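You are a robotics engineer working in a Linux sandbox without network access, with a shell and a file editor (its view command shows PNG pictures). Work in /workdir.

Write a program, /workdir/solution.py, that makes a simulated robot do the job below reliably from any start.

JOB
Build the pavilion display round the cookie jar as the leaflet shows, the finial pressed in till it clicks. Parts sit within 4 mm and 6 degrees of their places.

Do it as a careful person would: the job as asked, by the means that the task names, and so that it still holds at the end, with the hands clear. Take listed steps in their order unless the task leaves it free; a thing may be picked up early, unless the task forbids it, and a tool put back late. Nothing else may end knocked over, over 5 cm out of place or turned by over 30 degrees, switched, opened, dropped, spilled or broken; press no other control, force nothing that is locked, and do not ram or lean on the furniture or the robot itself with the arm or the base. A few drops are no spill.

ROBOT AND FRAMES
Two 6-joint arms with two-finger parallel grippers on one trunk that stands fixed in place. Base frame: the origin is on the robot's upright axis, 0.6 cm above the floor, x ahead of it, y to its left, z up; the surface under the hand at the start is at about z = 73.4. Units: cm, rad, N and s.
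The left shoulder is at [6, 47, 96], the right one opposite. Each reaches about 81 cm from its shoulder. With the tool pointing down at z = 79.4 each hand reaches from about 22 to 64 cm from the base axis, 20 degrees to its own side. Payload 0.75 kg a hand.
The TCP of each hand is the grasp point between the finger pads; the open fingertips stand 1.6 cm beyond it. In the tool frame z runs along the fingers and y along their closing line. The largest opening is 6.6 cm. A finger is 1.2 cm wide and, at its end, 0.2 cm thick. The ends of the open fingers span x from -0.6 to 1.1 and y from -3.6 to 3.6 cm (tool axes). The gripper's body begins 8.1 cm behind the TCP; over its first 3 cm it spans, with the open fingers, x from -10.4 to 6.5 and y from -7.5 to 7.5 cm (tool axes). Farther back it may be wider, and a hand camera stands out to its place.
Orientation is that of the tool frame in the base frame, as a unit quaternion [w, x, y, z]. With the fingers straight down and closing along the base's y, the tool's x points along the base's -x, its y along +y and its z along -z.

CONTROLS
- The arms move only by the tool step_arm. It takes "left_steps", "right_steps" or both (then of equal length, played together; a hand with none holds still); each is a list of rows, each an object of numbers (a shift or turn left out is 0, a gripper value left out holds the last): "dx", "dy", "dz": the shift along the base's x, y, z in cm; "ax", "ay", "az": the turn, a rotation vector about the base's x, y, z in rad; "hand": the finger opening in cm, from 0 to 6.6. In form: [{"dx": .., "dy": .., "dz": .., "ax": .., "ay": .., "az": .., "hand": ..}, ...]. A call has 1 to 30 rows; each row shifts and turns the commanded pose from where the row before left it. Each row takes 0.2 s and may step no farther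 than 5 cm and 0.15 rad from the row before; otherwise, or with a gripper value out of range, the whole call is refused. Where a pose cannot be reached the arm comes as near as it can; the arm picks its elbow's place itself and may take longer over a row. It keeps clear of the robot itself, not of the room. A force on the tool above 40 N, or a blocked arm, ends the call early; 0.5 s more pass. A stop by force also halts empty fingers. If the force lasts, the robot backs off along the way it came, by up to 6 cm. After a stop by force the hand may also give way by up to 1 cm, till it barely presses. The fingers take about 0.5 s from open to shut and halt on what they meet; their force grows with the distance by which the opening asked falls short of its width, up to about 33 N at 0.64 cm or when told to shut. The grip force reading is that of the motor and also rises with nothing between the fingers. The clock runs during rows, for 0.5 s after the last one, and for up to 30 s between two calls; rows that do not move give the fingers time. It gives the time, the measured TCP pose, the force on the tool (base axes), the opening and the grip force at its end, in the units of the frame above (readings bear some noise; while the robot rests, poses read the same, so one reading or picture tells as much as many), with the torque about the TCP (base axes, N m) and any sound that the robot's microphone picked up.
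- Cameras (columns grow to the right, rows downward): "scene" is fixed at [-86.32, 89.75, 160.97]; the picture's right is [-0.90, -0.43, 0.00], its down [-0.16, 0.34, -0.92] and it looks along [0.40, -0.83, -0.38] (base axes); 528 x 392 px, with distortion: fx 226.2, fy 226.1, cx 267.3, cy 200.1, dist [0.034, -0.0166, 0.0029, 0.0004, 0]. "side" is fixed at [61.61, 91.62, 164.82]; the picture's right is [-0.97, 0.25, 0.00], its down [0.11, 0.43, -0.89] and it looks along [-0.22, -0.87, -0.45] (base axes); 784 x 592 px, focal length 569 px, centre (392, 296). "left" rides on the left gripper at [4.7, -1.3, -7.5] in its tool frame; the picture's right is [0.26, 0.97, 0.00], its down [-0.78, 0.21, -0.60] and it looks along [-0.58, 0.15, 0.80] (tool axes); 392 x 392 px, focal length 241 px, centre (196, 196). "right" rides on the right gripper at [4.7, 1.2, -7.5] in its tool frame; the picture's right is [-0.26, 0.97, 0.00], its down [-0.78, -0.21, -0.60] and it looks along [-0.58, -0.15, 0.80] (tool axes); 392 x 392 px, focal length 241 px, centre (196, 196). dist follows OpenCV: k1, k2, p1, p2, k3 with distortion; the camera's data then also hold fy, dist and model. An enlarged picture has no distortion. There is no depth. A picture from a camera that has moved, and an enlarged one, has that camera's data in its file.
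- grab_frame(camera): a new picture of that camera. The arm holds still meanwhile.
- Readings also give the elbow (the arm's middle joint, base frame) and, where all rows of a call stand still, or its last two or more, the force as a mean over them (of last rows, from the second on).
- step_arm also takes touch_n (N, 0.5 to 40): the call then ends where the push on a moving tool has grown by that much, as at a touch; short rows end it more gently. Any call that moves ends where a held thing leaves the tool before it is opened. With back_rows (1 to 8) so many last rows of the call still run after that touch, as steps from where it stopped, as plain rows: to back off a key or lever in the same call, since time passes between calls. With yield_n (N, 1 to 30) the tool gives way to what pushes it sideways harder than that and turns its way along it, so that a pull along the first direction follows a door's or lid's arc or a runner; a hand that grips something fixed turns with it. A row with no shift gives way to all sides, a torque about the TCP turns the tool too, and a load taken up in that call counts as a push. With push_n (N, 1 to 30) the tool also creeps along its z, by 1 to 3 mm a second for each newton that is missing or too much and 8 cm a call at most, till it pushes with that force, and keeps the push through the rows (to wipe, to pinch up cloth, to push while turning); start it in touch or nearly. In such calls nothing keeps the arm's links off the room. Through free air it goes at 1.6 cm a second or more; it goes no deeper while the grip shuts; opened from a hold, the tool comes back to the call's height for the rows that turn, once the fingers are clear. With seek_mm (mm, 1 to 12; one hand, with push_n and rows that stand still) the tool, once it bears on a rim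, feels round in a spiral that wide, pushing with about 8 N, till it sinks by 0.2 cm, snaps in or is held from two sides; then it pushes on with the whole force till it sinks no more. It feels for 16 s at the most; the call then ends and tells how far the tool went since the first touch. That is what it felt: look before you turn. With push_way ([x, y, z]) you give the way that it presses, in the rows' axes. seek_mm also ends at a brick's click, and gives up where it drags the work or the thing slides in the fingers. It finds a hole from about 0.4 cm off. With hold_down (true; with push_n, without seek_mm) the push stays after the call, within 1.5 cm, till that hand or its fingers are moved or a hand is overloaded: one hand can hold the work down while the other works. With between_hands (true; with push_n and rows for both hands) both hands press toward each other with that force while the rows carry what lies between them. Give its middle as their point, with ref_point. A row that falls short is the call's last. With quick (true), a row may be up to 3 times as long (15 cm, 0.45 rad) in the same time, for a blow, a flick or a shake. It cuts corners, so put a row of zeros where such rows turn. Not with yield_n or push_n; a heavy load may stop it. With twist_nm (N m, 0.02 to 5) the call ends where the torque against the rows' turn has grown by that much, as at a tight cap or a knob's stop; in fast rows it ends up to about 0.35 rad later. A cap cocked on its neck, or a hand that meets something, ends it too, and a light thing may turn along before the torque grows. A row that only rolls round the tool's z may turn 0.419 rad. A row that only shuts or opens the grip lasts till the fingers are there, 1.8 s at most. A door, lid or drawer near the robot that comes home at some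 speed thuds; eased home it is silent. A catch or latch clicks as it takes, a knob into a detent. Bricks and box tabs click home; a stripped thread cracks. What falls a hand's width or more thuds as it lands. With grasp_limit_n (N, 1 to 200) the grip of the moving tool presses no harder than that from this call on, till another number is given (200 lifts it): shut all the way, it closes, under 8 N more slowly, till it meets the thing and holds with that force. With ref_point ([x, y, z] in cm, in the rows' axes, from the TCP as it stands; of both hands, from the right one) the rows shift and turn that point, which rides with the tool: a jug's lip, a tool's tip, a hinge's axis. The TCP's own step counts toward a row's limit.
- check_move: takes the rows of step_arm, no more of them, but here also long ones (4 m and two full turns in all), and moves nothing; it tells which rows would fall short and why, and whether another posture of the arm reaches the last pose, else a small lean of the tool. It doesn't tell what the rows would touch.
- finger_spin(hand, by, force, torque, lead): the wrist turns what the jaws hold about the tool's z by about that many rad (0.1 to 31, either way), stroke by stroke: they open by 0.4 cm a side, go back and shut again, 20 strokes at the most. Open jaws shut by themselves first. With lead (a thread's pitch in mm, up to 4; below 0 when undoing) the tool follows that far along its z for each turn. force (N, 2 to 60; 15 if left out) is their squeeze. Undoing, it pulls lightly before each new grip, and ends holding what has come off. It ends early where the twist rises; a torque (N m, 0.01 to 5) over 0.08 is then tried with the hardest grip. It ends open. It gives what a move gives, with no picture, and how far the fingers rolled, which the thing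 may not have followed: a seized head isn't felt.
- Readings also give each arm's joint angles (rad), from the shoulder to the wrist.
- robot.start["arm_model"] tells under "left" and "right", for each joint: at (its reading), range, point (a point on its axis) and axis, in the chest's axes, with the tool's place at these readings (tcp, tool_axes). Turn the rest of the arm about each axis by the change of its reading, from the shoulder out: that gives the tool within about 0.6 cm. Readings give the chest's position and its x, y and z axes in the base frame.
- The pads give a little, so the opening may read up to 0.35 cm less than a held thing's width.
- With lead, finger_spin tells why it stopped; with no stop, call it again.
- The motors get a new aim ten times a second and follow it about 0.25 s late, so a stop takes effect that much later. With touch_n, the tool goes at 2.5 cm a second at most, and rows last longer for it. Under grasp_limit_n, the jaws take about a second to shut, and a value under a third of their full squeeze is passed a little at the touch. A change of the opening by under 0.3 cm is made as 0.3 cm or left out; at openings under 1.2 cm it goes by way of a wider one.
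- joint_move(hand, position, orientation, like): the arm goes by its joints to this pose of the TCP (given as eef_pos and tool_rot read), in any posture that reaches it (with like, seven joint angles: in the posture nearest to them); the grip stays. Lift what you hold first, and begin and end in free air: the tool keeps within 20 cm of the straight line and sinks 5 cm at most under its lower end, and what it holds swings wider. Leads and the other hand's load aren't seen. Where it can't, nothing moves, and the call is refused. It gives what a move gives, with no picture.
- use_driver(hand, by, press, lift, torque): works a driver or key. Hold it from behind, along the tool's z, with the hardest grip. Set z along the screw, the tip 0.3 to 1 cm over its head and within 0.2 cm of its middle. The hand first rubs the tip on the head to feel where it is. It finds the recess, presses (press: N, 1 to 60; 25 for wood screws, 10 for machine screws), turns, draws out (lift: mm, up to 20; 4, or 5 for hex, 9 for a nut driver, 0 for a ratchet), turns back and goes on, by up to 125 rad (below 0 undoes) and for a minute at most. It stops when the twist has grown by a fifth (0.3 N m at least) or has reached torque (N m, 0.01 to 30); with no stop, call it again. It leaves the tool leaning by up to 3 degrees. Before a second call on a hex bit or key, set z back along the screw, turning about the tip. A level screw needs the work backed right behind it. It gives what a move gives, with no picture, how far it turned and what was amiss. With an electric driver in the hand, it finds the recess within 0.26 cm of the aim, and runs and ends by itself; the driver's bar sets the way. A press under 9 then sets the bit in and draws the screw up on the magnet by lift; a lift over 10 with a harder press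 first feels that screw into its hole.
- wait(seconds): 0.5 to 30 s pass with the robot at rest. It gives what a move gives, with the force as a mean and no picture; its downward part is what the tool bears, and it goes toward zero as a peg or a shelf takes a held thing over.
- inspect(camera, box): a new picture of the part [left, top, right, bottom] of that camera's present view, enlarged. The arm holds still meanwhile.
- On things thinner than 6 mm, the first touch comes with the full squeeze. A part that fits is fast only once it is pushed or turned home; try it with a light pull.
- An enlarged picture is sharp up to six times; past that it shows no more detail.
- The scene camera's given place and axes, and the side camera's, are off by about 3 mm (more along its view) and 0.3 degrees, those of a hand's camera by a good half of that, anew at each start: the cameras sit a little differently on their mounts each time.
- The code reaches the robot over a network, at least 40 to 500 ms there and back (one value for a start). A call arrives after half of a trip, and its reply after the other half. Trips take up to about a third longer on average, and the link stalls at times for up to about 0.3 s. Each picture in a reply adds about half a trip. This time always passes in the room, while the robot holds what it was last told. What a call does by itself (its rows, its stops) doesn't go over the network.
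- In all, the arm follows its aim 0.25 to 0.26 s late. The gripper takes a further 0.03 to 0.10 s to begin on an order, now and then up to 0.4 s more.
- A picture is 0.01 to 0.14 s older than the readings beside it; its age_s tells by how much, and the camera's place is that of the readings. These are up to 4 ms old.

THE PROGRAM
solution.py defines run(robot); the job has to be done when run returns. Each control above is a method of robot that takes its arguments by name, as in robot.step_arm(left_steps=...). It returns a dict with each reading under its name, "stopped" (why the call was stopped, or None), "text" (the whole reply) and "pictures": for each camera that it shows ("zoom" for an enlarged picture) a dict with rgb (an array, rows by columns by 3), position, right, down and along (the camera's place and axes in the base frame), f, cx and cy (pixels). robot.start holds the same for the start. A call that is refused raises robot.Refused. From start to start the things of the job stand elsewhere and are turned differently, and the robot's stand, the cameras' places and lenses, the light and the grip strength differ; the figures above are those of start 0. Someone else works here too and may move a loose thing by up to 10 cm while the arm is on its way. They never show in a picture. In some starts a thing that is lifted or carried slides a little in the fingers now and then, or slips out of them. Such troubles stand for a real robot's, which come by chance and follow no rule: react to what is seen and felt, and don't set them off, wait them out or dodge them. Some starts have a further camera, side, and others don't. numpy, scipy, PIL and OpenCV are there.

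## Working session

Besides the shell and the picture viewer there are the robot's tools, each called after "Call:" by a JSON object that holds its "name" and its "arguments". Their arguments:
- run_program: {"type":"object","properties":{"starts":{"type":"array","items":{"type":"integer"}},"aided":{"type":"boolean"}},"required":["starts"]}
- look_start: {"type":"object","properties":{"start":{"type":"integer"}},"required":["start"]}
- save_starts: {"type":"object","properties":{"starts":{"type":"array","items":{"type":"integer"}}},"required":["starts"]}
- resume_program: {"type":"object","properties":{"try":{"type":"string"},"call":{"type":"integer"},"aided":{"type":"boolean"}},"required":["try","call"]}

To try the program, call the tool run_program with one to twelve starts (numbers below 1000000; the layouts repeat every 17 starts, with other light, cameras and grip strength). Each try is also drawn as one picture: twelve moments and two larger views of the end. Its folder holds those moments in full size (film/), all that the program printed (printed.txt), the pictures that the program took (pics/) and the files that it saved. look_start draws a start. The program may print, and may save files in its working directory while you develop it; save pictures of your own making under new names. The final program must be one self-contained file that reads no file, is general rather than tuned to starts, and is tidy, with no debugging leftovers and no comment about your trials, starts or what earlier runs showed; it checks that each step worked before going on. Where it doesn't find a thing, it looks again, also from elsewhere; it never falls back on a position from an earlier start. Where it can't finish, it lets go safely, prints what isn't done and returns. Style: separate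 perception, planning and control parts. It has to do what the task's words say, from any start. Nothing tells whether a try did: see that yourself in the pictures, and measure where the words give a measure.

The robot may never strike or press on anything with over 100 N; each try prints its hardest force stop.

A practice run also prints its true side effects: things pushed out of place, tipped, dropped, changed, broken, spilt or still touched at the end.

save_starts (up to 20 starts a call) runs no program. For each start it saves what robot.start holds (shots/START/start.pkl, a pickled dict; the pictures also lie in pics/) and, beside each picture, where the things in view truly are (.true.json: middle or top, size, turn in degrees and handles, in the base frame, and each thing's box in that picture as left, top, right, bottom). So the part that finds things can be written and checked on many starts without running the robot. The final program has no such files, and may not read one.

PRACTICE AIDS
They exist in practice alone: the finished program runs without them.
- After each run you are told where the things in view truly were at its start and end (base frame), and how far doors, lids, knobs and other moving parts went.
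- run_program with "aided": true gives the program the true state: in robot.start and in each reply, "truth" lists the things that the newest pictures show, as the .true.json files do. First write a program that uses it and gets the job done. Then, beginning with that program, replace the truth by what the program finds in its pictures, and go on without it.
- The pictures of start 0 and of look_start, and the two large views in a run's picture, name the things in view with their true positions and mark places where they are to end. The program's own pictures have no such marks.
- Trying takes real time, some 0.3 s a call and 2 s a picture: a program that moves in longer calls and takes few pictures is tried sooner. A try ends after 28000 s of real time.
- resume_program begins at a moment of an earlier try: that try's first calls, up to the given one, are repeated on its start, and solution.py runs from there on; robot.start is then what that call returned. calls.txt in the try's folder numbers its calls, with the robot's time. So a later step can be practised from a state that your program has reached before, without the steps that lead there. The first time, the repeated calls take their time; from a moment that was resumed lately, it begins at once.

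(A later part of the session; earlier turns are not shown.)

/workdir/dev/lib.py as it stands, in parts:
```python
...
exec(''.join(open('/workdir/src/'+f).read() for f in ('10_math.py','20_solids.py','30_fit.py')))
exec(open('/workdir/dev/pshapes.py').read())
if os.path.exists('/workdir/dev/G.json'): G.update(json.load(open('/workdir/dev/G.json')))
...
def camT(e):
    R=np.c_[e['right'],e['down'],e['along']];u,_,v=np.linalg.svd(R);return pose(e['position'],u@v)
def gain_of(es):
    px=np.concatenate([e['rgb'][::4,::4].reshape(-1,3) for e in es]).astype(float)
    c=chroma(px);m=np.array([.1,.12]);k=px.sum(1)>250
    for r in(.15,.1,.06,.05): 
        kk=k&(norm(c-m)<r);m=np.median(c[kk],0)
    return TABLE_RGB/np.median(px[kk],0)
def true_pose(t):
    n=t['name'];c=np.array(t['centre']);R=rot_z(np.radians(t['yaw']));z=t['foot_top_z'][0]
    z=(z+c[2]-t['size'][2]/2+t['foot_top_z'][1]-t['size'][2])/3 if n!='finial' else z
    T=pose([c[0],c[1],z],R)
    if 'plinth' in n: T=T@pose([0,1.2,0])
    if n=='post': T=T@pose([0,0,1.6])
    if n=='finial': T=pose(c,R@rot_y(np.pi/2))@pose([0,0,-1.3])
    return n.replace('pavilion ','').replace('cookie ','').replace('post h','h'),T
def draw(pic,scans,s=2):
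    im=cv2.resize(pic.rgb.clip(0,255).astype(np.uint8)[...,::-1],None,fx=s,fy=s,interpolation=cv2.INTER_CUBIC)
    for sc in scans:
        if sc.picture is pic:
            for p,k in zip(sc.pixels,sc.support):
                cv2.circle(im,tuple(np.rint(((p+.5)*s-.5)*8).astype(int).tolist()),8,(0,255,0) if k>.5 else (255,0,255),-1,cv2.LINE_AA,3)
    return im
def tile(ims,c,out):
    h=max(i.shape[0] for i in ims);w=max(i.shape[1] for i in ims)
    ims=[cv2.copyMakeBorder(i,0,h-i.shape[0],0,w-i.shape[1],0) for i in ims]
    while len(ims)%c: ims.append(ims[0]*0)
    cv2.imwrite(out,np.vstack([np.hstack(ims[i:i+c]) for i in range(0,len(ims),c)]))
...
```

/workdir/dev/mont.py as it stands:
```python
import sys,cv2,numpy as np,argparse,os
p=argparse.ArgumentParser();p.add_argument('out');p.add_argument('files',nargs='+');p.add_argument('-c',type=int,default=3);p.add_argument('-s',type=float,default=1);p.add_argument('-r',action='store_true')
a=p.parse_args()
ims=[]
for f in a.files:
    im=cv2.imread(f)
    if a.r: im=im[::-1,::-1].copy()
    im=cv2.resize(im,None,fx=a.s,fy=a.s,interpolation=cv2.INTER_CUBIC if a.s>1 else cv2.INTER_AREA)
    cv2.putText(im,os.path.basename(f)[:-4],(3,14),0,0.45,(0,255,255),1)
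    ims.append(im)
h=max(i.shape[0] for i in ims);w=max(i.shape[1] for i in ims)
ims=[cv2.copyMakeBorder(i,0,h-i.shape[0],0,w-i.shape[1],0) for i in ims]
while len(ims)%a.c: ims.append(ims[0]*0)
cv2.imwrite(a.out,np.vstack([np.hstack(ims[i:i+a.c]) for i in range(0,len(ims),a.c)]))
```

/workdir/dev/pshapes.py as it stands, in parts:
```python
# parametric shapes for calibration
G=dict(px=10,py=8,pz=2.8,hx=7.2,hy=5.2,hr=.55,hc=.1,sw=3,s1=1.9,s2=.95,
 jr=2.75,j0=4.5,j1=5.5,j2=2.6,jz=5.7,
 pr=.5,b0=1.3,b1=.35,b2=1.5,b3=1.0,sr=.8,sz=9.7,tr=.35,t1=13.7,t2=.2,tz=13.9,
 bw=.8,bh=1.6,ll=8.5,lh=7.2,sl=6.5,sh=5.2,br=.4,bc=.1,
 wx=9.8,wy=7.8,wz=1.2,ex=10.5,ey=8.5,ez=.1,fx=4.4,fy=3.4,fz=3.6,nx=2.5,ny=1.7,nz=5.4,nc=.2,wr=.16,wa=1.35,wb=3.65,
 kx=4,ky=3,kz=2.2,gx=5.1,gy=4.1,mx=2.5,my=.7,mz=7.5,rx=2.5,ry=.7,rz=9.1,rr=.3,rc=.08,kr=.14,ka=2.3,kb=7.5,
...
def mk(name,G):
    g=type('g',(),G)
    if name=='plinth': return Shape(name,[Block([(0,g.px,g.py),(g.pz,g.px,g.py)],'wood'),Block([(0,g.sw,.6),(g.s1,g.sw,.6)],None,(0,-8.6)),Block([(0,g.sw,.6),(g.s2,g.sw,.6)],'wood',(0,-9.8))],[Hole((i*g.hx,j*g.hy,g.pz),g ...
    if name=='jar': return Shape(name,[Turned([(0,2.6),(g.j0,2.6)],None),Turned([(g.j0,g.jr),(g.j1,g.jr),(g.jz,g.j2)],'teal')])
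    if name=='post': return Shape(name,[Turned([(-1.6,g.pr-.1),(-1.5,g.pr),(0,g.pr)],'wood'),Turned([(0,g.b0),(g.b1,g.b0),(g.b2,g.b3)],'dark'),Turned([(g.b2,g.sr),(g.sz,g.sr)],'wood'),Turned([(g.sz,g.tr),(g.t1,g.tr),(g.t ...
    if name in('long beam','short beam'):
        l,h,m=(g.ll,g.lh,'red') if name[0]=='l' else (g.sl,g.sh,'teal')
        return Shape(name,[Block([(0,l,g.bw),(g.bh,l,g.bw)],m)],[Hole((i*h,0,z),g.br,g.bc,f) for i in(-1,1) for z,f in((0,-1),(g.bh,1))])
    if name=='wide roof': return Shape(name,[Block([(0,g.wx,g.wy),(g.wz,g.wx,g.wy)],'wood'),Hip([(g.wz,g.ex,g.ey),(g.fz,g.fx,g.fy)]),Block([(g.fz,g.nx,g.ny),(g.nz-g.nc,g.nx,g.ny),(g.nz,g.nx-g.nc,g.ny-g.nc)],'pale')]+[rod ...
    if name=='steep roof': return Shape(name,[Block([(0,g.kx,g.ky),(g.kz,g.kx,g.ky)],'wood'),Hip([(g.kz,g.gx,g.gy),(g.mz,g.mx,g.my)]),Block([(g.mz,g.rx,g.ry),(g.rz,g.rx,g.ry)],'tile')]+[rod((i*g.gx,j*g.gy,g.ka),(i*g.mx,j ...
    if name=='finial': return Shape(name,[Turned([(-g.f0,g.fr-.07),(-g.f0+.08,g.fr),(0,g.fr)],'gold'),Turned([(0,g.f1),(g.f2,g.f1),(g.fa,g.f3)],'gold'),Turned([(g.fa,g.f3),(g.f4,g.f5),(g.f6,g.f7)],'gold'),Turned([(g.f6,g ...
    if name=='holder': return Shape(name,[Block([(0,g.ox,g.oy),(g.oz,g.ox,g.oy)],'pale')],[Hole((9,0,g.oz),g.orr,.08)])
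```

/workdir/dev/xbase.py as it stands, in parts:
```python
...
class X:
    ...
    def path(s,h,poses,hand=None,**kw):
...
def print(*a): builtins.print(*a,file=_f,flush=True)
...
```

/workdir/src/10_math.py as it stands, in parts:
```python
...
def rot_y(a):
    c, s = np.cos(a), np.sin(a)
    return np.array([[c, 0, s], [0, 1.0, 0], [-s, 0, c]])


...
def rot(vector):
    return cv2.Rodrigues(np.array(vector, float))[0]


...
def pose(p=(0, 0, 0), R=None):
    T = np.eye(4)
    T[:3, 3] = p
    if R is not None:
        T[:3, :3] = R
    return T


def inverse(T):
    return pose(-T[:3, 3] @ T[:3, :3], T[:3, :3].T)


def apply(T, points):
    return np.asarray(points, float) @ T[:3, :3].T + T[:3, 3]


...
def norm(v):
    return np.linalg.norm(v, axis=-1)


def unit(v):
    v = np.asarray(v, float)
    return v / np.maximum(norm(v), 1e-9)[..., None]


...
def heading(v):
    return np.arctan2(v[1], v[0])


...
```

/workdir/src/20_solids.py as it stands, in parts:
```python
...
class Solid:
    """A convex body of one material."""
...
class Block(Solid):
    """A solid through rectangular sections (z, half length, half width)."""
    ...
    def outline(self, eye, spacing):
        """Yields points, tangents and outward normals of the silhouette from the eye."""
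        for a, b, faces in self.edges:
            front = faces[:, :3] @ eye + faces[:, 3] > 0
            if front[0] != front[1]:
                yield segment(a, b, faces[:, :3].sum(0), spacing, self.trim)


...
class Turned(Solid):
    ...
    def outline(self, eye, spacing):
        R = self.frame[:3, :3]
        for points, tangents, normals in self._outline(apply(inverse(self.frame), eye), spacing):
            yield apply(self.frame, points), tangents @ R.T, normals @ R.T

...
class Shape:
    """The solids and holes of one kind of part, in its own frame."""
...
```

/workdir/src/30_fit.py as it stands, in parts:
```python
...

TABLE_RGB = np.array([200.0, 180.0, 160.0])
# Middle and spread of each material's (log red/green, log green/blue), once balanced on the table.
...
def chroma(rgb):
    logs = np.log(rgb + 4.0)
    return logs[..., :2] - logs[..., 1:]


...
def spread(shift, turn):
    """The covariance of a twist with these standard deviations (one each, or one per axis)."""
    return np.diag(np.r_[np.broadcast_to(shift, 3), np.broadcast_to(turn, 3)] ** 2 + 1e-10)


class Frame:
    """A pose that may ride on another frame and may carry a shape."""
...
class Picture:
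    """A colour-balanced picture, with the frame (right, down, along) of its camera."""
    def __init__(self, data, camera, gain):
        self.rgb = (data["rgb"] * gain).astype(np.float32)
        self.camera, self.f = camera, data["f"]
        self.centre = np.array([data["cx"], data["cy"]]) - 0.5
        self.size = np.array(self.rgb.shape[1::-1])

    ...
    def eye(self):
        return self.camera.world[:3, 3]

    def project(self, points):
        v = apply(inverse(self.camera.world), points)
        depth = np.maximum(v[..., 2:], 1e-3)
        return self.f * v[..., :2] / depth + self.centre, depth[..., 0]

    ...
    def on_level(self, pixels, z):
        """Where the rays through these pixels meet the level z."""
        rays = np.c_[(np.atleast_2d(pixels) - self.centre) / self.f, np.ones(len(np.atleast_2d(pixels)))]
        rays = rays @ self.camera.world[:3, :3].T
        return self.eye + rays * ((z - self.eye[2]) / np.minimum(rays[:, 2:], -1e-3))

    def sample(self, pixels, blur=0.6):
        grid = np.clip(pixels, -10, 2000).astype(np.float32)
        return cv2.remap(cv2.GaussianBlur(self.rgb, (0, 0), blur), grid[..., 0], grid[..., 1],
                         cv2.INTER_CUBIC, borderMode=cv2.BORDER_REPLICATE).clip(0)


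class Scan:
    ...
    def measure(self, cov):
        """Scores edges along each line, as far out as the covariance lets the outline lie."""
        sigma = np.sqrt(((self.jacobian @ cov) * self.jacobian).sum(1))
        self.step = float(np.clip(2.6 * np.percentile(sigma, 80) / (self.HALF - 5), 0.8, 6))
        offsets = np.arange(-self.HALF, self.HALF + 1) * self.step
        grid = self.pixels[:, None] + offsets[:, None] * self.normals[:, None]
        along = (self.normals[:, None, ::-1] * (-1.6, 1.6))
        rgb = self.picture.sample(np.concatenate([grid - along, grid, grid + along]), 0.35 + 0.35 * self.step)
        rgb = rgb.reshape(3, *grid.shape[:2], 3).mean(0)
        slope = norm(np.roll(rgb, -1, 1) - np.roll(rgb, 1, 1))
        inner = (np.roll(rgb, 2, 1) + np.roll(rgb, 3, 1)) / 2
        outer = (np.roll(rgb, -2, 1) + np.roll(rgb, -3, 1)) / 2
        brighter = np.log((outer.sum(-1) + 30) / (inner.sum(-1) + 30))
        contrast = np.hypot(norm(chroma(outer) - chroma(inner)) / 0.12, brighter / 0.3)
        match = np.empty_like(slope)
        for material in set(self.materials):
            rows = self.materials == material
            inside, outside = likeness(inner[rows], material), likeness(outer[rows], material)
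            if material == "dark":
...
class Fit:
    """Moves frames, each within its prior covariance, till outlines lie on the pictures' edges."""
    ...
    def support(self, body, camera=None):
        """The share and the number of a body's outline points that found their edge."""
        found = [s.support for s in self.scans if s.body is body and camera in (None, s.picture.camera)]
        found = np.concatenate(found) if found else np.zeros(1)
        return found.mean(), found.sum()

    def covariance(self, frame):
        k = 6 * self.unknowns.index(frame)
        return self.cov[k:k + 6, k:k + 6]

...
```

View /workdir/pics/m.png

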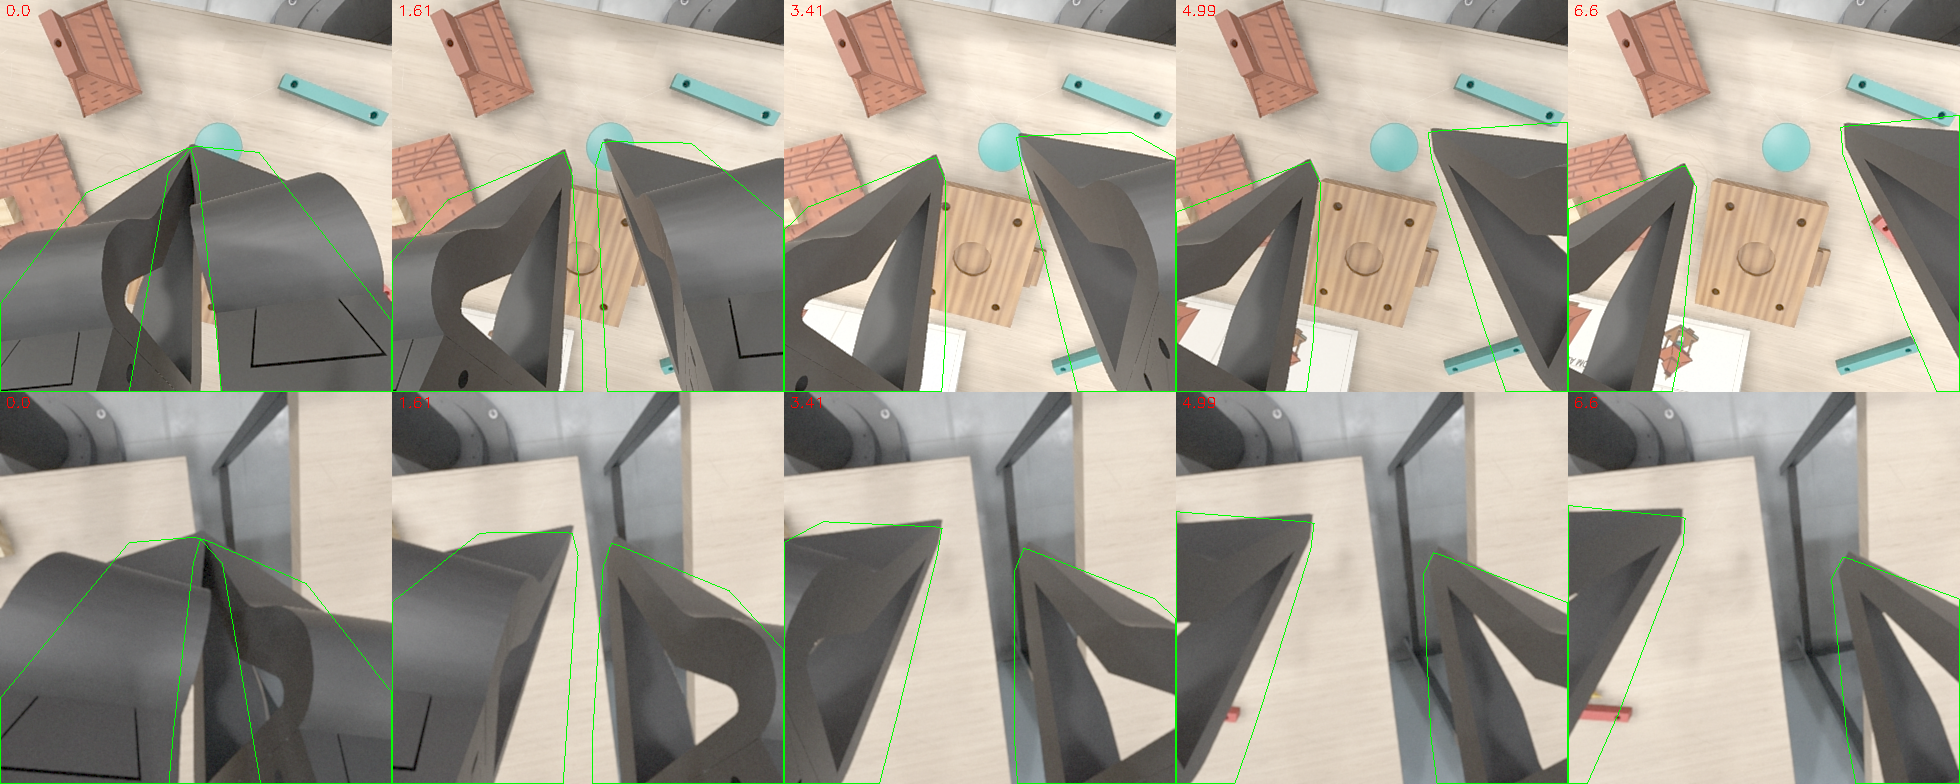

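```bash
cd /workdir/dev; cat >> lib.py <<'E'
MOUNT={'left':pose([4.636,-1.243,-7.461],rot([-0.5436,-0.4188,1.2645])),'right':pose([4.713,1.309,-7.563],rot([-0.448,-0.5823,1.7603]))}
def fingers(w):
    S=[]
    for s in(-1,1):
        S.append(Solid([(i*x,s*(w/2+y),z) for i in(-1,1) for x,y,z in [(.65,0,1.65),(.65,.25,1.65),(1.9,2.3,-3.6),(2,0,-6),(2,2.3,-6)]]))
        S.append(Solid([(x,s*(w/2+y),z) for y in(.1,2.8) for x,z in [(0,-3.6),(2.2,-3.6),(2.9,-4.6),(2.9,-8),(-2,-8),(-2,-6.3)]]))
    return Shape('f',S)
def load(*pats):
    L=[]
    for pat in pats:
      for f in sorted(glob.glob(f'/workdir/runs/{pat}/log.pkl')):
        l=pickle.load(open(f,'rb'))
        g={h:gain_of([e for e in l if e['h']==h]) for h in set(e['h'] for e in l)}
        for e in l: e['gain']=g[e['h']];e['run']=f.split('/')[-2]
        L+=l
    return L
E
cat > cal.py <<'E'
from lib import *
name=sys.argv[1];keys=sys.argv[2].split(',');its=int(sys.argv[3])
L=[e for e in load('006_*') if 't' in e and true_pose(e['t'])[0]==name]
views={}
for e in L: views.setdefault((e['run'],e['h'],tuple(e['position'])),[]).append(e)
def cal_terms(F,names):
    Js=[];Gs=[];rs=[];ws=[]
    for sc in F.scans:
        k=np.argmin(np.abs(sc.offsets)+99*(sc.scores<.1),1);r=sc.offsets[np.arange(len(k)),k];ok=sc.scores[np.arange(len(k)),k]>=.1
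        T=sc.body.world;eye=apply(inverse(T),sc.picture.eye);sp=max(6*norm(sc.body.middle-sc.picture.eye)/sc.picture.f,sc.body.shape.radius/30)
        def pts(shape): return [run[0] for f in shape.solids+shape.holes if f.material for run in f.outline(eye,sp)]
        P0=pts(sc.body.shape);A=np.vstack(P0);idx=np.argmin(norm(apply(inverse(T),sc.points)[:,None]-A),1)
        g=np.zeros((len(r),len(keys)))
        for j,key in enumerate(keys):
            P1=pts(SP[sc.body.shape.name,key])
            if len(P1)!=len(P0): continue
            B=np.vstack([b if len(a)==len(b) else a for a,b in zip(P0,P1)])
            g[:,j]=((sc.picture.project(apply(T,B[idx]))[0]-sc.picture.project(apply(T,A[idx]))[0])*sc.normals).sum(1)/1e-3
        g[np.abs(g)>3*sc.scale[:,None]]=0
        Js.append(sc.jacobian);Gs.append(g);rs.append(r);ws.append(ok/sc.variance/(1+(r/(sc.noise*RB))**2)**2)
    J,g,r,w=map(np.concatenate,(Js,Gs,rs,ws))
    Hi=np.linalg.inv((J.T*w)@J+F.information);C=(g.T*w)@J
    return (g.T*w)@g-C@Hi@C.T,(g.T*w)@r-C@Hi@((J.T*w)@r-F.information@F.moved)
for it in range(its):
    RB=[6,4,2,1.5][max(0,min(3,it-its+4))]
    names=[name]+(['post'] if name=='holder' else [])
    S={n:mk(n,G) for n in names};SP={(n,k):mk(n,dict(G,**{k:G[k]+1e-3})) for n in names for k in keys}
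    H=np.eye(len(keys))/.3**2;b=np.zeros(len(keys));ims=[];res=[];t0=time.time();sup=[]
    for (run,h,_),es in views.items():
        e=es[0];cam=Frame(camT(e));body=Frame(true_pose(e['t'])[1],None,S[name]);bodies=[body]
        pics=[Picture(e,cam,e['gain']) for e in es]
        bl=[Frame(inverse(MOUNT[h]),cam,fingers(e['r'][h+'_width']))] if h!='side' else []
        pri={cam:spread(.6,.05) if h!='side' else spread(.4,.005)}
        if name=='finial': pri[body]=spread(.01,.05)
        if name=='holder':
            for x in(-9,-4.5,0,4.5):
                bodies.append(Frame(pose([x,0,2.4]),body,S['post']))
        F=Fit([(p,bb) for p in pics for bb in bodies],pri,bl+bodies)
        if not F.scans: continue
        s=F.support(body)[0];sup.append(round(s,2))
        ims.append(cv2.resize(draw(pics[-1],F.scans),None,fx=.62*392/pics[-1].size[0],fy=.62*392/pics[-1].size[0],interpolation=cv2.INTER_AREA))
        res.append(dict(run=run,h=h,true=cam.local,read=camT(e),r=e['r'],cmd=e['cmd'],cov=F.covariance(cam),s=s))
        if s>.45:
            a,c=cal_terms(F,names);H+=a;b+=c
    d=np.linalg.solve(H,b)
    for k,v in zip(keys,d): G[k]=round(G[k]+v,4)
print(round((time.time()-t0)/len(views),2),'s/view',*sup)
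print(' '.join(f'{k}={G[k]:.3f}({v:+.3f},{s:.3f})' for k,v,s in zip(keys,d,np.sqrt(np.diag(np.linalg.inv(H))))))
G2=json.load(open('G.json')) if os.path.exists('G.json') else {}
G2.update({k:G[k] for k in keys});json.dump(G2,open('G.json','w'))
pickle.dump(res,open(f'res_{name}.pkl','wb'))
tile(ims[::max(1,len(ims)//8)][:8],4,'/workdir/pics/m.png')
E
export OMP_NUM_THREADS=1; python3 cal.py plinth hx,hy,hr,hc,py,pz,sw,s2 4
```

```text
0.04 s/view 0.99 0.83 1.0 0.98 0.87 0.91 1.0 0.85 1.0 1.0 1.0 0.94 0.89 0.98 1.0 0.84 0.92 0.94 0.99 0.86 1.0 0.96 1.0 1.0 1.0 0.57 0.99 0.8 1.0 0.92 0.97 0.81 0.99 0.79 0.99 0.99 1.0 0.97
hx=7.016(-0.000,0.003) hy=5.013(+0.001,0.003) hr=0.610(+0.000,0.002) hc=0.067(-0.004,0.007) py=7.987(+0.002,0.004) pz=2.561(+0.000,0.010) sw=2.989(-0.001,0.005) s2=0.819(+0.006,0.011)
```

View /workdir/pics/m.png

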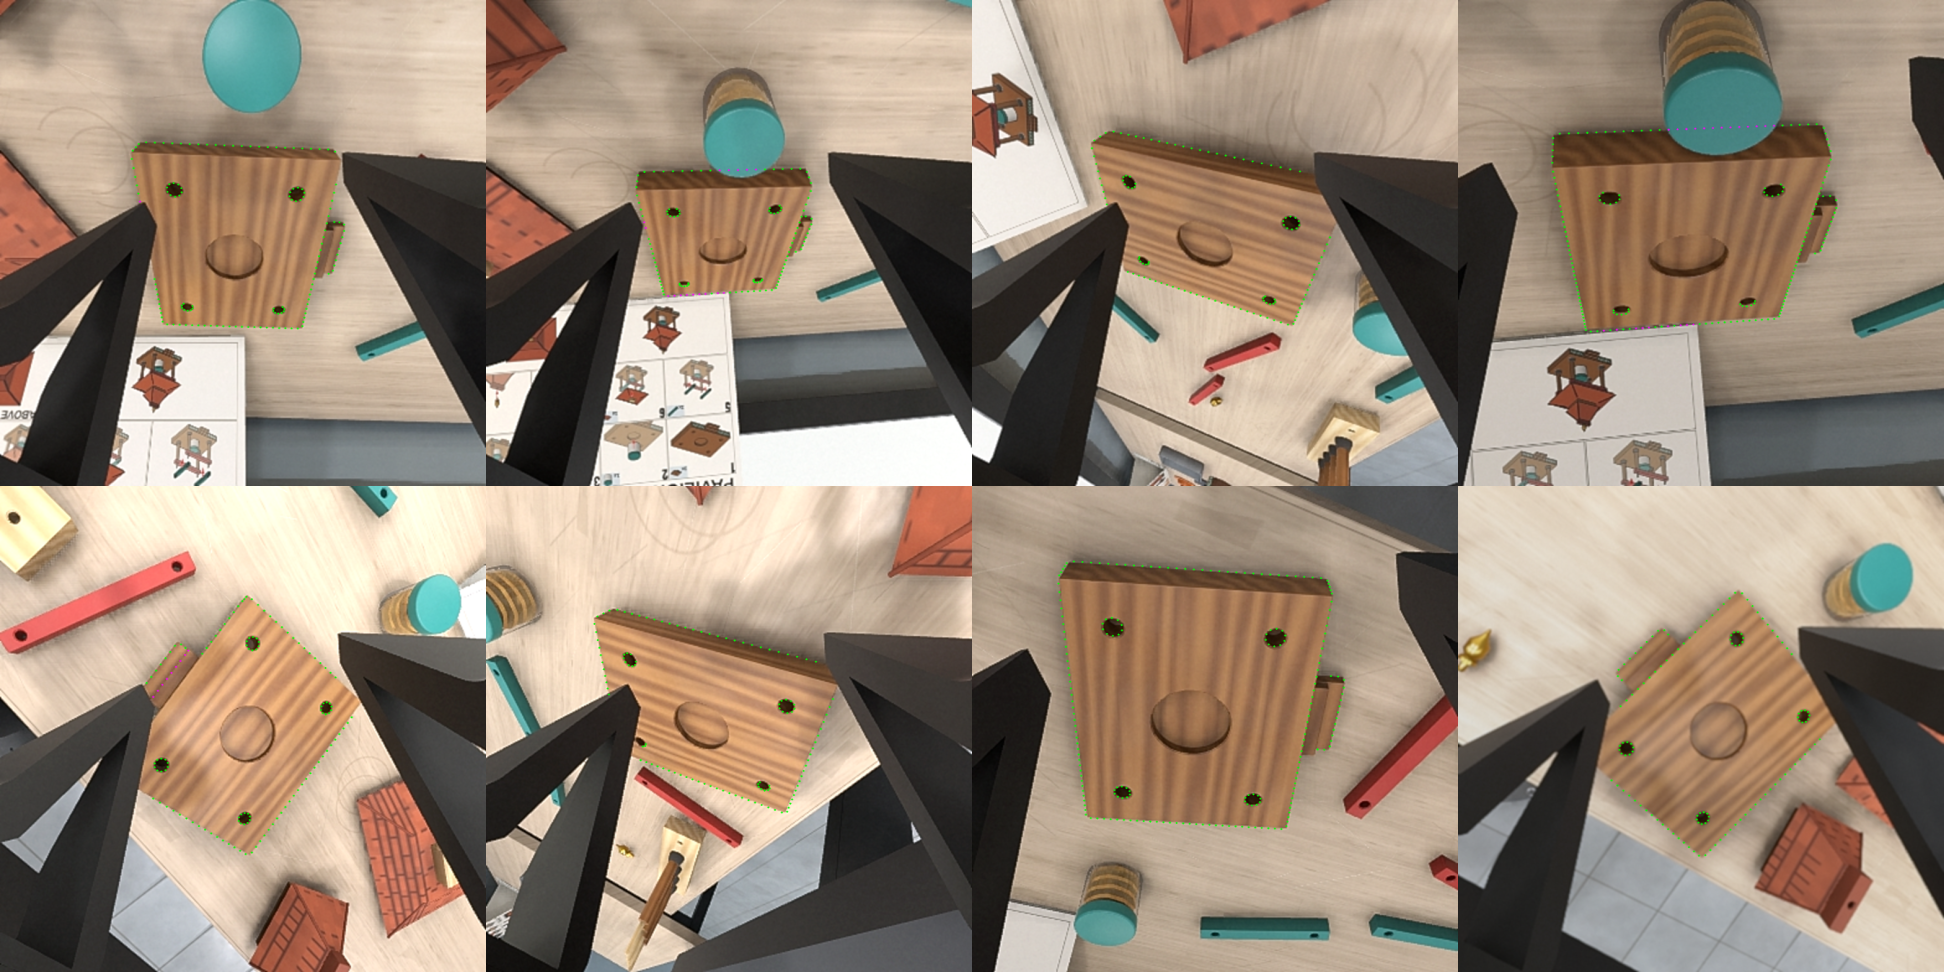

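```bash
cd /workdir/dev; export OMP_NUM_THREADS=1; python3 - <<'E'
s=open('pshapes.py').read()
s=s.replace("Block([(0,g.px,g.py)","Block([(g.z0,g.px,g.py)").replace("Block([(0,g.sw,.6)","Block([(g.z0,g.sw,.6)").replace("G=dict(px=10,","G=dict(z0=.2,px=10,").replace("lh=7.2","lh=7").replace("sh=5.2","sh=5")
open('pshapes.py','w').write(s)
import json;G=json.load(open('G.json'));G['pz']=2.8;G['s2']=1.05;json.dump(G,open('G.json','w'))
E
python3 cal.py plinth hx,hy,hr,hc,py,z0,sw,s2 3
python3 cal.py "long beam" ll,bw,bh,br,bc 4; cp ../pics/m.png ../pics/a1.png
python3 cal.py "short beam" sl,bw,bh,br,bc 4
python3 cal.py jar j0,j1,j2 4; cp ../pics/m.png ../pics/a2.png
python3 cal.py "wide roof" wx,wy,wz,ey,fz,nx,ny,nc,wr,wa 6; cp ../pics/m.png ../pics/a3.png
python3 cal.py "steep roof" kx,ky,kz,gy,rx,ry,rr,rc,kr,ka,kb,mx,my 6; cp ../pics/m.png ../pics/a4.png
python3 cal.py holder oy,b0,b1,b2,b3,sr,sz,tr,t1,t2,tz,orr 6; cp ../pics/m.png ../pics/a5.png
python3 cal.py finial fr,f0,f1,f2,f3,f4,f6,f7,f8,fa 6; cp ../pics/m.png ../pics/a6.png
python3 mont.py ../pics/m.png ../pics/a[3456].png -c 1 -s 0.6
```

```text
0.04 s/view 0.99 0.83 1.0 0.97 0.87 0.91 1.0 0.84 1.0 1.0 1.0 0.93 0.89 0.97 1.0 0.83 0.92 0.95 0.99 0.84 1.0 0.96 1.0 1.0 1.0 0.56 0.99 0.8 1.0 0.92 0.97 0.8 0.99 0.8 0.98 0.99 1.0 0.97
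hx=7.017(+0.000,0.003) hy=5.012(+0.001,0.003) hr=0.610(-0.000,0.002) hc=0.066(-0.003,0.006) py=7.987(+0.002,0.004) z0=0.239(+0.000,0.010) sw=2.988(-0.001,0.005) s2=1.065(+0.004,0.010)
0.04 s/view 1.0 1.0 1.0 1.0 1.0 1.0 1.0 1.0 0.26 1.0 1.0 1.0 1.0 1.0 1.0 1.0 1.0
ll=8.476(+0.001,0.005) bw=0.778(+0.000,0.003) bh=1.569(-0.002,0.011) br=0.402(-0.001,0.002) bc=0.083(-0.001,0.009)
0.04 s/view 1.0 1.0 0.82 0.68 1.0 1.0 0.99
sl=6.483(+0.002,0.009) bw=0.772(-0.000,0.005) bh=1.558(-0.001,0.018) br=0.402(-0.001,0.005) bc=0.086(-0.000,0.016)
0.03 s/view 1.0 1.0 1.0 1.0 1.0 0.96 0.99 0.97 0.99 1.0 1.0 0.99 1.0 1.0 1.0 1.0 0.98 0.97 1.0
j0=4.633(+0.015,0.019) j1=5.573(+0.017,0.016) j2=2.670(+0.020,0.015)
0.08 s/view 0.66 0.69 0.77 0.64 0.72 0.66 0.72 0.64 0.64 0.66 0.67 0.73 0.72
wx=10.030(-0.003,0.022) wy=7.892(-0.004,0.012) wz=0.854(+0.005,0.011) ey=8.550(+0.001,0.006) fz=3.428(+0.002,0.013) nx=2.565(+0.001,0.005) ny=1.773(+0.004,0.005) nc=0.349(-0.008,0.015) wr=0.138(+0.002,0.004) wa=0.951(+0.007,0.014)
0.08 s/view 0.8 0.87 0.74 0.83 0.88 0.85 0.9 0.73 0.75 0.83 0.83 0.78 0.78 0.83 0.85 0.86 0.73 0.87 0.81
kx=4.095(-0.011,0.010) ky=3.090(-0.003,0.011) kz=2.104(-0.000,0.009) gy=4.125(-0.000,0.003) rx=2.717(-0.001,0.004) ry=0.725(-0.000,0.003) rr=0.305(-0.002,0.004) rc=0.081(-0.005,0.007) kr=0.153(-0.000,0.002) ka=2.264(+0.008,0.009) kb=7.469(-0.005,0.010) mx=2.532(+0.008,0.007) my=0.769(-0.002,0.007)
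0.2 s/view 0.83 0.86 0.28 0.77 0.9 0.89 0.65 0.62 0.73 0.8 0.55 0.84 0.95 0.83 0.09 0.92 0.85 0.56 0.87 0.89 0.97 0.81 0.82
oy=2.945(+0.002,0.003) b0=1.267(-0.000,0.002) b1=0.392(+0.007,0.016) b2=1.349(+0.005,0.007) b3=0.970(-0.002,0.005) sr=0.816(-0.001,0.001) sz=9.959(+0.001,0.009) tr=0.343(-0.001,0.001) t1=13.556(+0.034,0.027) t2=0.305(+0.001,0.008) tz=13.660(-0.006,0.015) orr=0.346(-0.001,0.005)
0.05 s/view 0.58 0.37 0.7 0.42 0.64 0.58 0.35 0.61 0.56 0.5
fr=0.203(+0.003,0.006) f0=1.011(+0.015,0.017) f1=0.575(+0.008,0.009) f2=-0.078(-0.246,0.131) f3=0.449(+0.010,0.018) f4=1.217(+0.011,0.023) f6=2.303(+0.024,0.018) f7=0.285(+0.005,0.008) f8=3.337(+0.021,0.020) fa=0.720(+0.024,0.018)
```

View /workdir/pics/m.png

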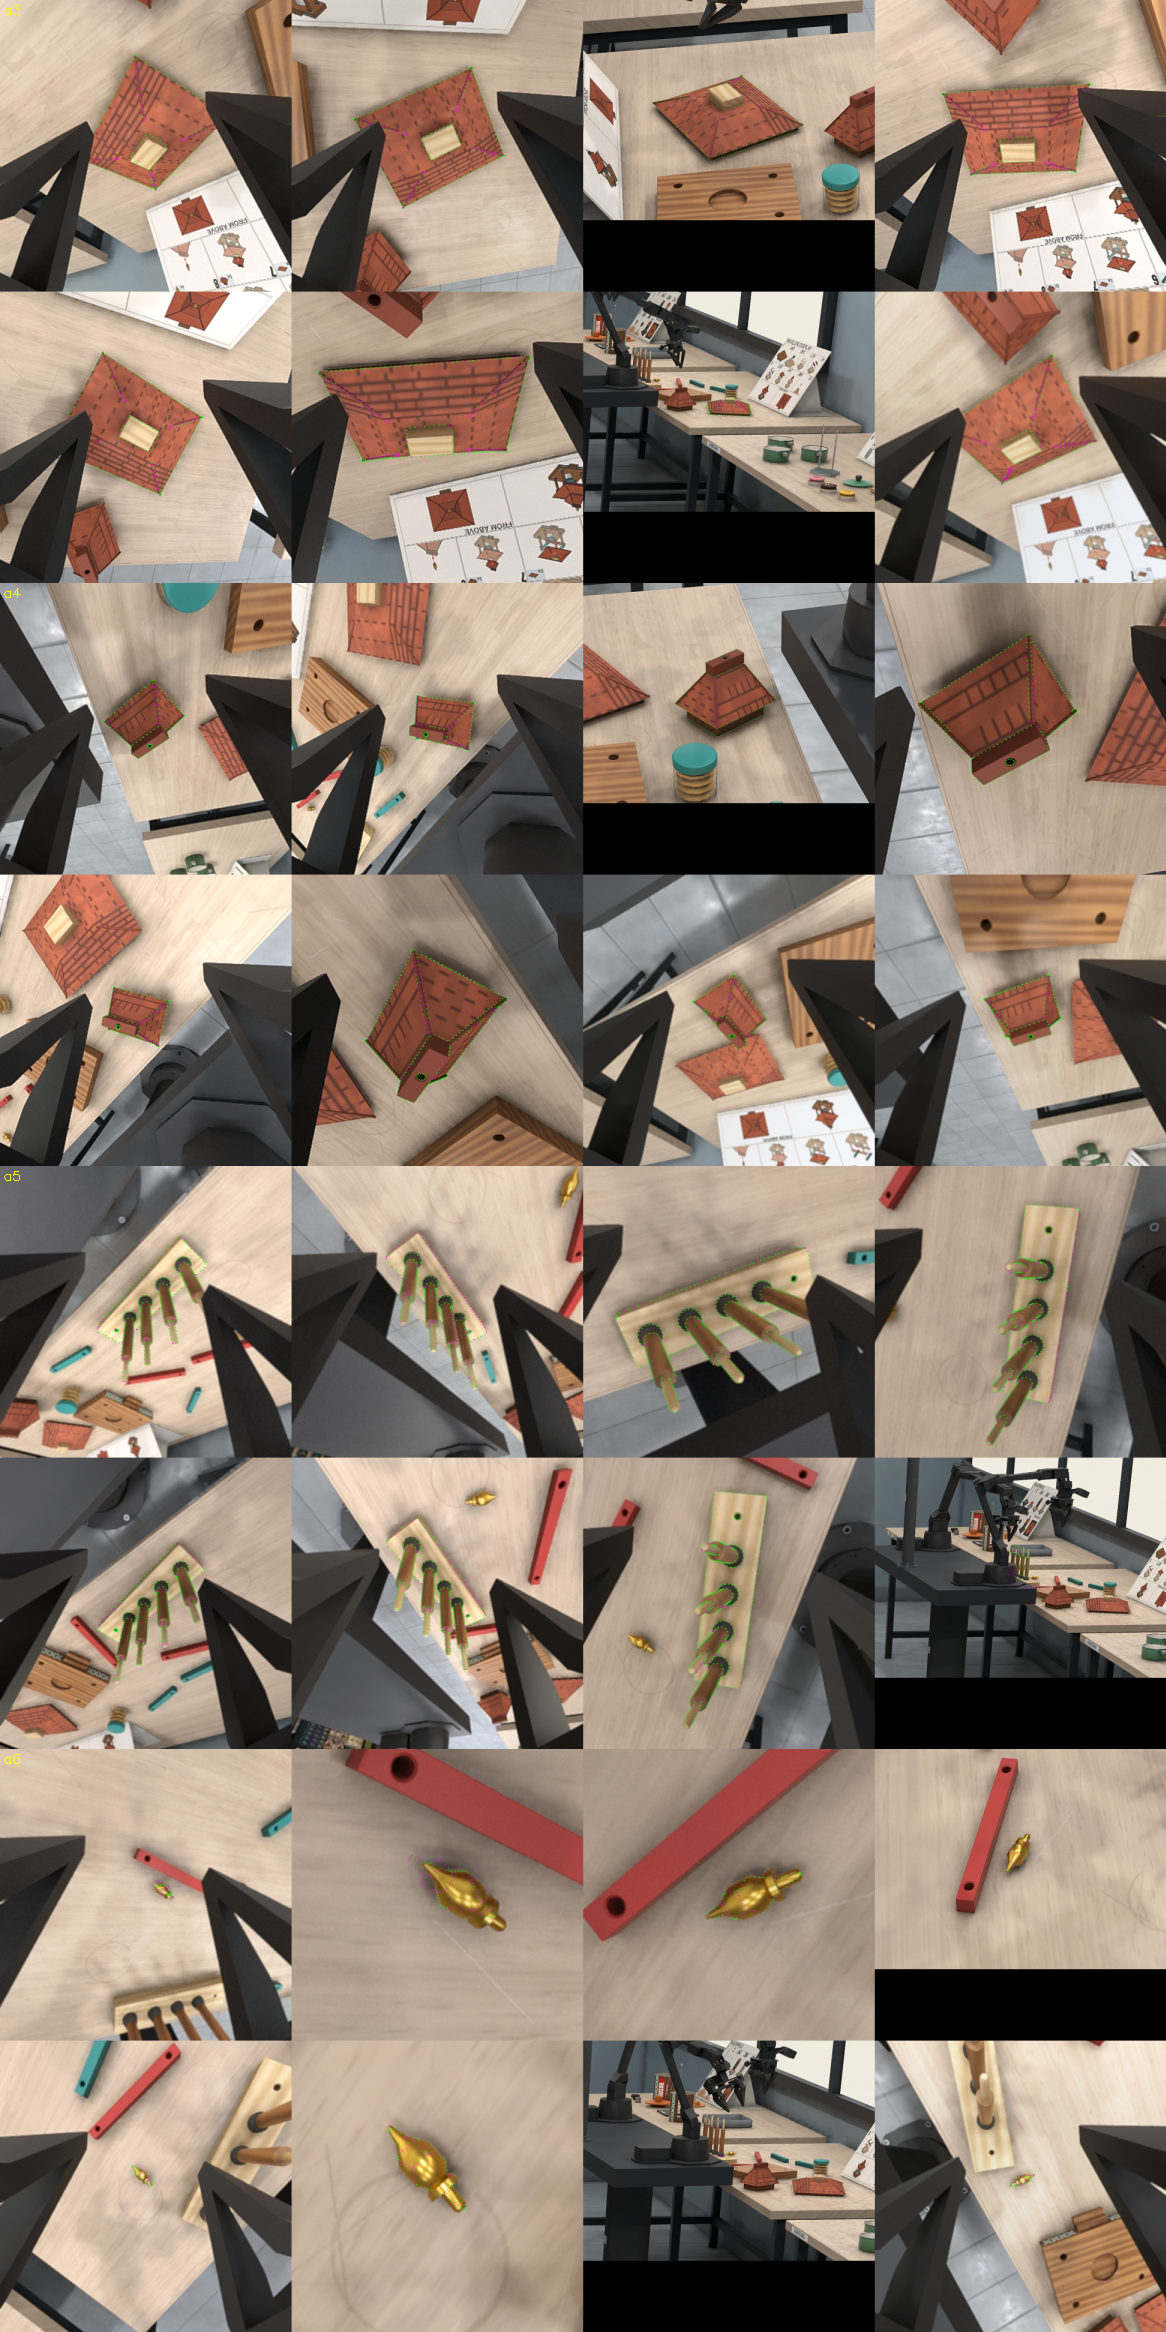

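```bash
cd /workdir/dev; export OMP_NUM_THREADS=1; python3 - <<'E'
s=open('../src/30_fit.py').read()
s=s.replace('''        self.camera, self.f = camera, data["f"]
''','''        self.light = (self.rgb / 255) ** GAMMA
        self.camera, self.f = camera, data["f"]
''')
s=s.replace('''    def sample(self, pixels, blur=0.6):
''','''    def sample(self, pixels, blur):
        """Linear light at a grid of pixels."""
''').replace("cv2.GaussianBlur(self.rgb,","cv2.GaussianBlur(self.light,")
s=s.replace('''        rgb = self.picture.sample(np.concatenate([grid - along, grid, grid + along]), 0.35 + 0.35 * self.step)
        rgb = rgb.reshape(3, *grid.shape[:2], 3).mean(0)
        slope = norm(np.roll(rgb, -1, 1) - np.roll(rgb, 1, 1))
''','''        light = self.picture.sample(np.concatenate([grid - along, grid, grid + along]), 0.35 + 0.35 * self.step)
        light = light.reshape(3, *grid.shape[:2], 3).mean(0)
        rgb = 255 * light ** (1 / GAMMA)
        slope = norm(np.roll(light, -1, 1) - np.roll(light, 1, 1))
''').replace("TABLE_RGB = ","GAMMA = 2.2\nTABLE_RGB = ")
open('../src/30_fit.py','w').write(s)
s=open('lib.py').read()
s=s.replace("R@rot_y(np.pi/2)","R@rot_y(-np.pi/2)")
open('lib.py','w').write(s)
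import json;G=json.load(open('G.json'))
G.update(fr=.26,f0=.9,f1=.58,f2=.3,f3=.4,fa=.55,f4=1.5,f6=2.5,f7=.3,f8=3.5,t1=13.6,t2=.18,tz=13.9,sz=10)
json.dump(G,open('G.json','w'))
E
python3 cal.py plinth hx,hy,hr,hc,py,z0,sw,s2 3 | tail -1
python3 cal.py "long beam" ll,bw,bh,br,bc 4
python3 cal.py "short beam" sl,bw,bh,br,bc 4
python3 cal.py jar j0,j1,j2 6 | tail -1
python3 cal.py "wide roof" wx,wy,wz,ey,fz,nx,ny,nc,wr,wa 6| tail -1
python3 cal.py "steep roof" kx,ky,kz,gy,rx,ry,rr,rc,kr,ka,kb,mx,my 6| tail -1
python3 cal.py holder oy,b0,b1,b2,b3,sr,sz,tr,t1,t2,orr 6
python3 cal.py finial fr,f1,f3,f4,f6,f7 6
cat > t3.py <<'E'
from lib import *
L=[e for e in load('006_*') if e['tag']=='finial' and e['box'] is not None and e['h']!='side']
ims=[]
for e in L:
    p=Picture(e,Frame(camT(e)),e['gain']);z=e['t']['centre'][2]
    m=(chroma(p.rgb)[...,1]>.55).astype(np.uint8);n,lab,st,_=cv2.connectedComponentsWithStats(m);k=1+np.argmax(st[1:,4])
    P=p.on_level(np.argwhere(lab==k)[:,::-1],z);c=P.mean(0);a=np.linalg.svd(P-c,full_matrices=False)[2][0];b=unit(np.cross(a,p.eye-c))
    u,v=np.meshgrid(np.arange(-300,301)/100,np.arange(-110,111)/100)
    im=(p.sample(p.project(c+u[...,None]*a+v[...,None]*b)[0],.3)**(1/2.2)*255).clip(0,255).astype(np.uint8)[...,::-1].copy()
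    im[10::50,::4]=(255,0,0);im[::4,::50]=(255,0,0);ims.append(im);print(e['t']['yaw'],np.degrees(heading(a)),a@unit(p.eye-c))
tile(ims,2,'../pics/m.png')
E
python3 t3.py
```

```text
hx=7.008(-0.000,0.003) hy=5.009(+0.001,0.003) hr=0.647(+0.000,0.002) hc=0.049(-0.004,0.007) py=7.978(+0.003,0.004) z0=0.249(-0.002,0.011) sw=2.994(-0.000,0.005) s2=1.052(+0.006,0.011)
0.05 s/view 1.0 1.0 1.0 1.0 1.0 1.0 1.0 0.98 0.28 1.0 1.0 1.0 1.0 1.0 1.0 1.0 0.85
ll=8.478(-0.001,0.005) bw=0.773(+0.001,0.003) bh=1.589(-0.004,0.012) br=0.433(-0.002,0.003) bc=0.083(-0.004,0.009)
0.04 s/view 1.0 1.0 0.91 0.68 1.0 1.0 0.99
sl=6.487(+0.006,0.010) bw=0.762(-0.003,0.005) bh=1.581(+0.002,0.018) br=0.438(-0.002,0.005) bc=0.108(+0.003,0.016)
j0=4.620(-0.001,0.023) j1=5.567(+0.003,0.022) j2=2.672(+0.001,0.016)
wx=10.067(-0.004,0.023) wy=7.853(-0.019,0.014) wz=0.852(+0.007,0.011) ey=8.554(+0.002,0.006) fz=3.394(+0.010,0.014) nx=2.555(+0.002,0.005) ny=1.750(+0.003,0.006) nc=0.362(-0.011,0.015) wr=0.155(+0.002,0.004) wa=0.949(+0.009,0.014)
kx=4.086(-0.011,0.010) ky=3.087(-0.005,0.011) kz=2.117(+0.002,0.009) gy=4.129(+0.002,0.003) rx=2.729(+0.003,0.004) ry=0.727(-0.001,0.003) rr=0.337(-0.003,0.004) rc=0.077(-0.001,0.008) kr=0.162(-0.001,0.002) ka=2.265(+0.006,0.009) kb=7.460(+0.006,0.009) mx=2.540(+0.004,0.007) my=0.775(-0.006,0.007)
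0.2 s/view 0.83 0.81 0.29 0.67 0.9 0.86 0.61 0.71 0.65 0.8 0.5 0.87 0.95 0.81 0.13 0.92 0.86 0.49 0.88 0.89 0.99 0.79 0.79
oy=2.947(+0.002,0.003) b0=1.288(-0.001,0.002) b1=0.385(+0.004,0.015) b2=1.388(+0.001,0.007) b3=0.974(-0.001,0.005) sr=0.827(-0.000,0.001) sz=9.979(-0.005,0.008) tr=0.345(-0.000,0.001) t1=13.604(-0.003,0.010) t2=0.183(-0.000,0.007) orr=0.385(-0.001,0.005)
0.05 s/view 0.73 0.33 0.76 0.76 0.79 0.74 0.33 0.64 0.71 0.51
fr=0.290(+0.008,0.004) f1=0.682(+0.006,0.005) f3=0.591(+0.014,0.008) f4=1.829(+0.046,0.016) f6=2.705(+0.010,0.013) f7=0.269(-0.008,0.006)
-125.0 -121.26305544398511 -0.5281560824552564
-125.0 57.80858509132148 -0.19371502948999395
165.0 163.3963407656843 0.07152554889387142
-178.0 -176.3818683656962 0.14767734344643577
```

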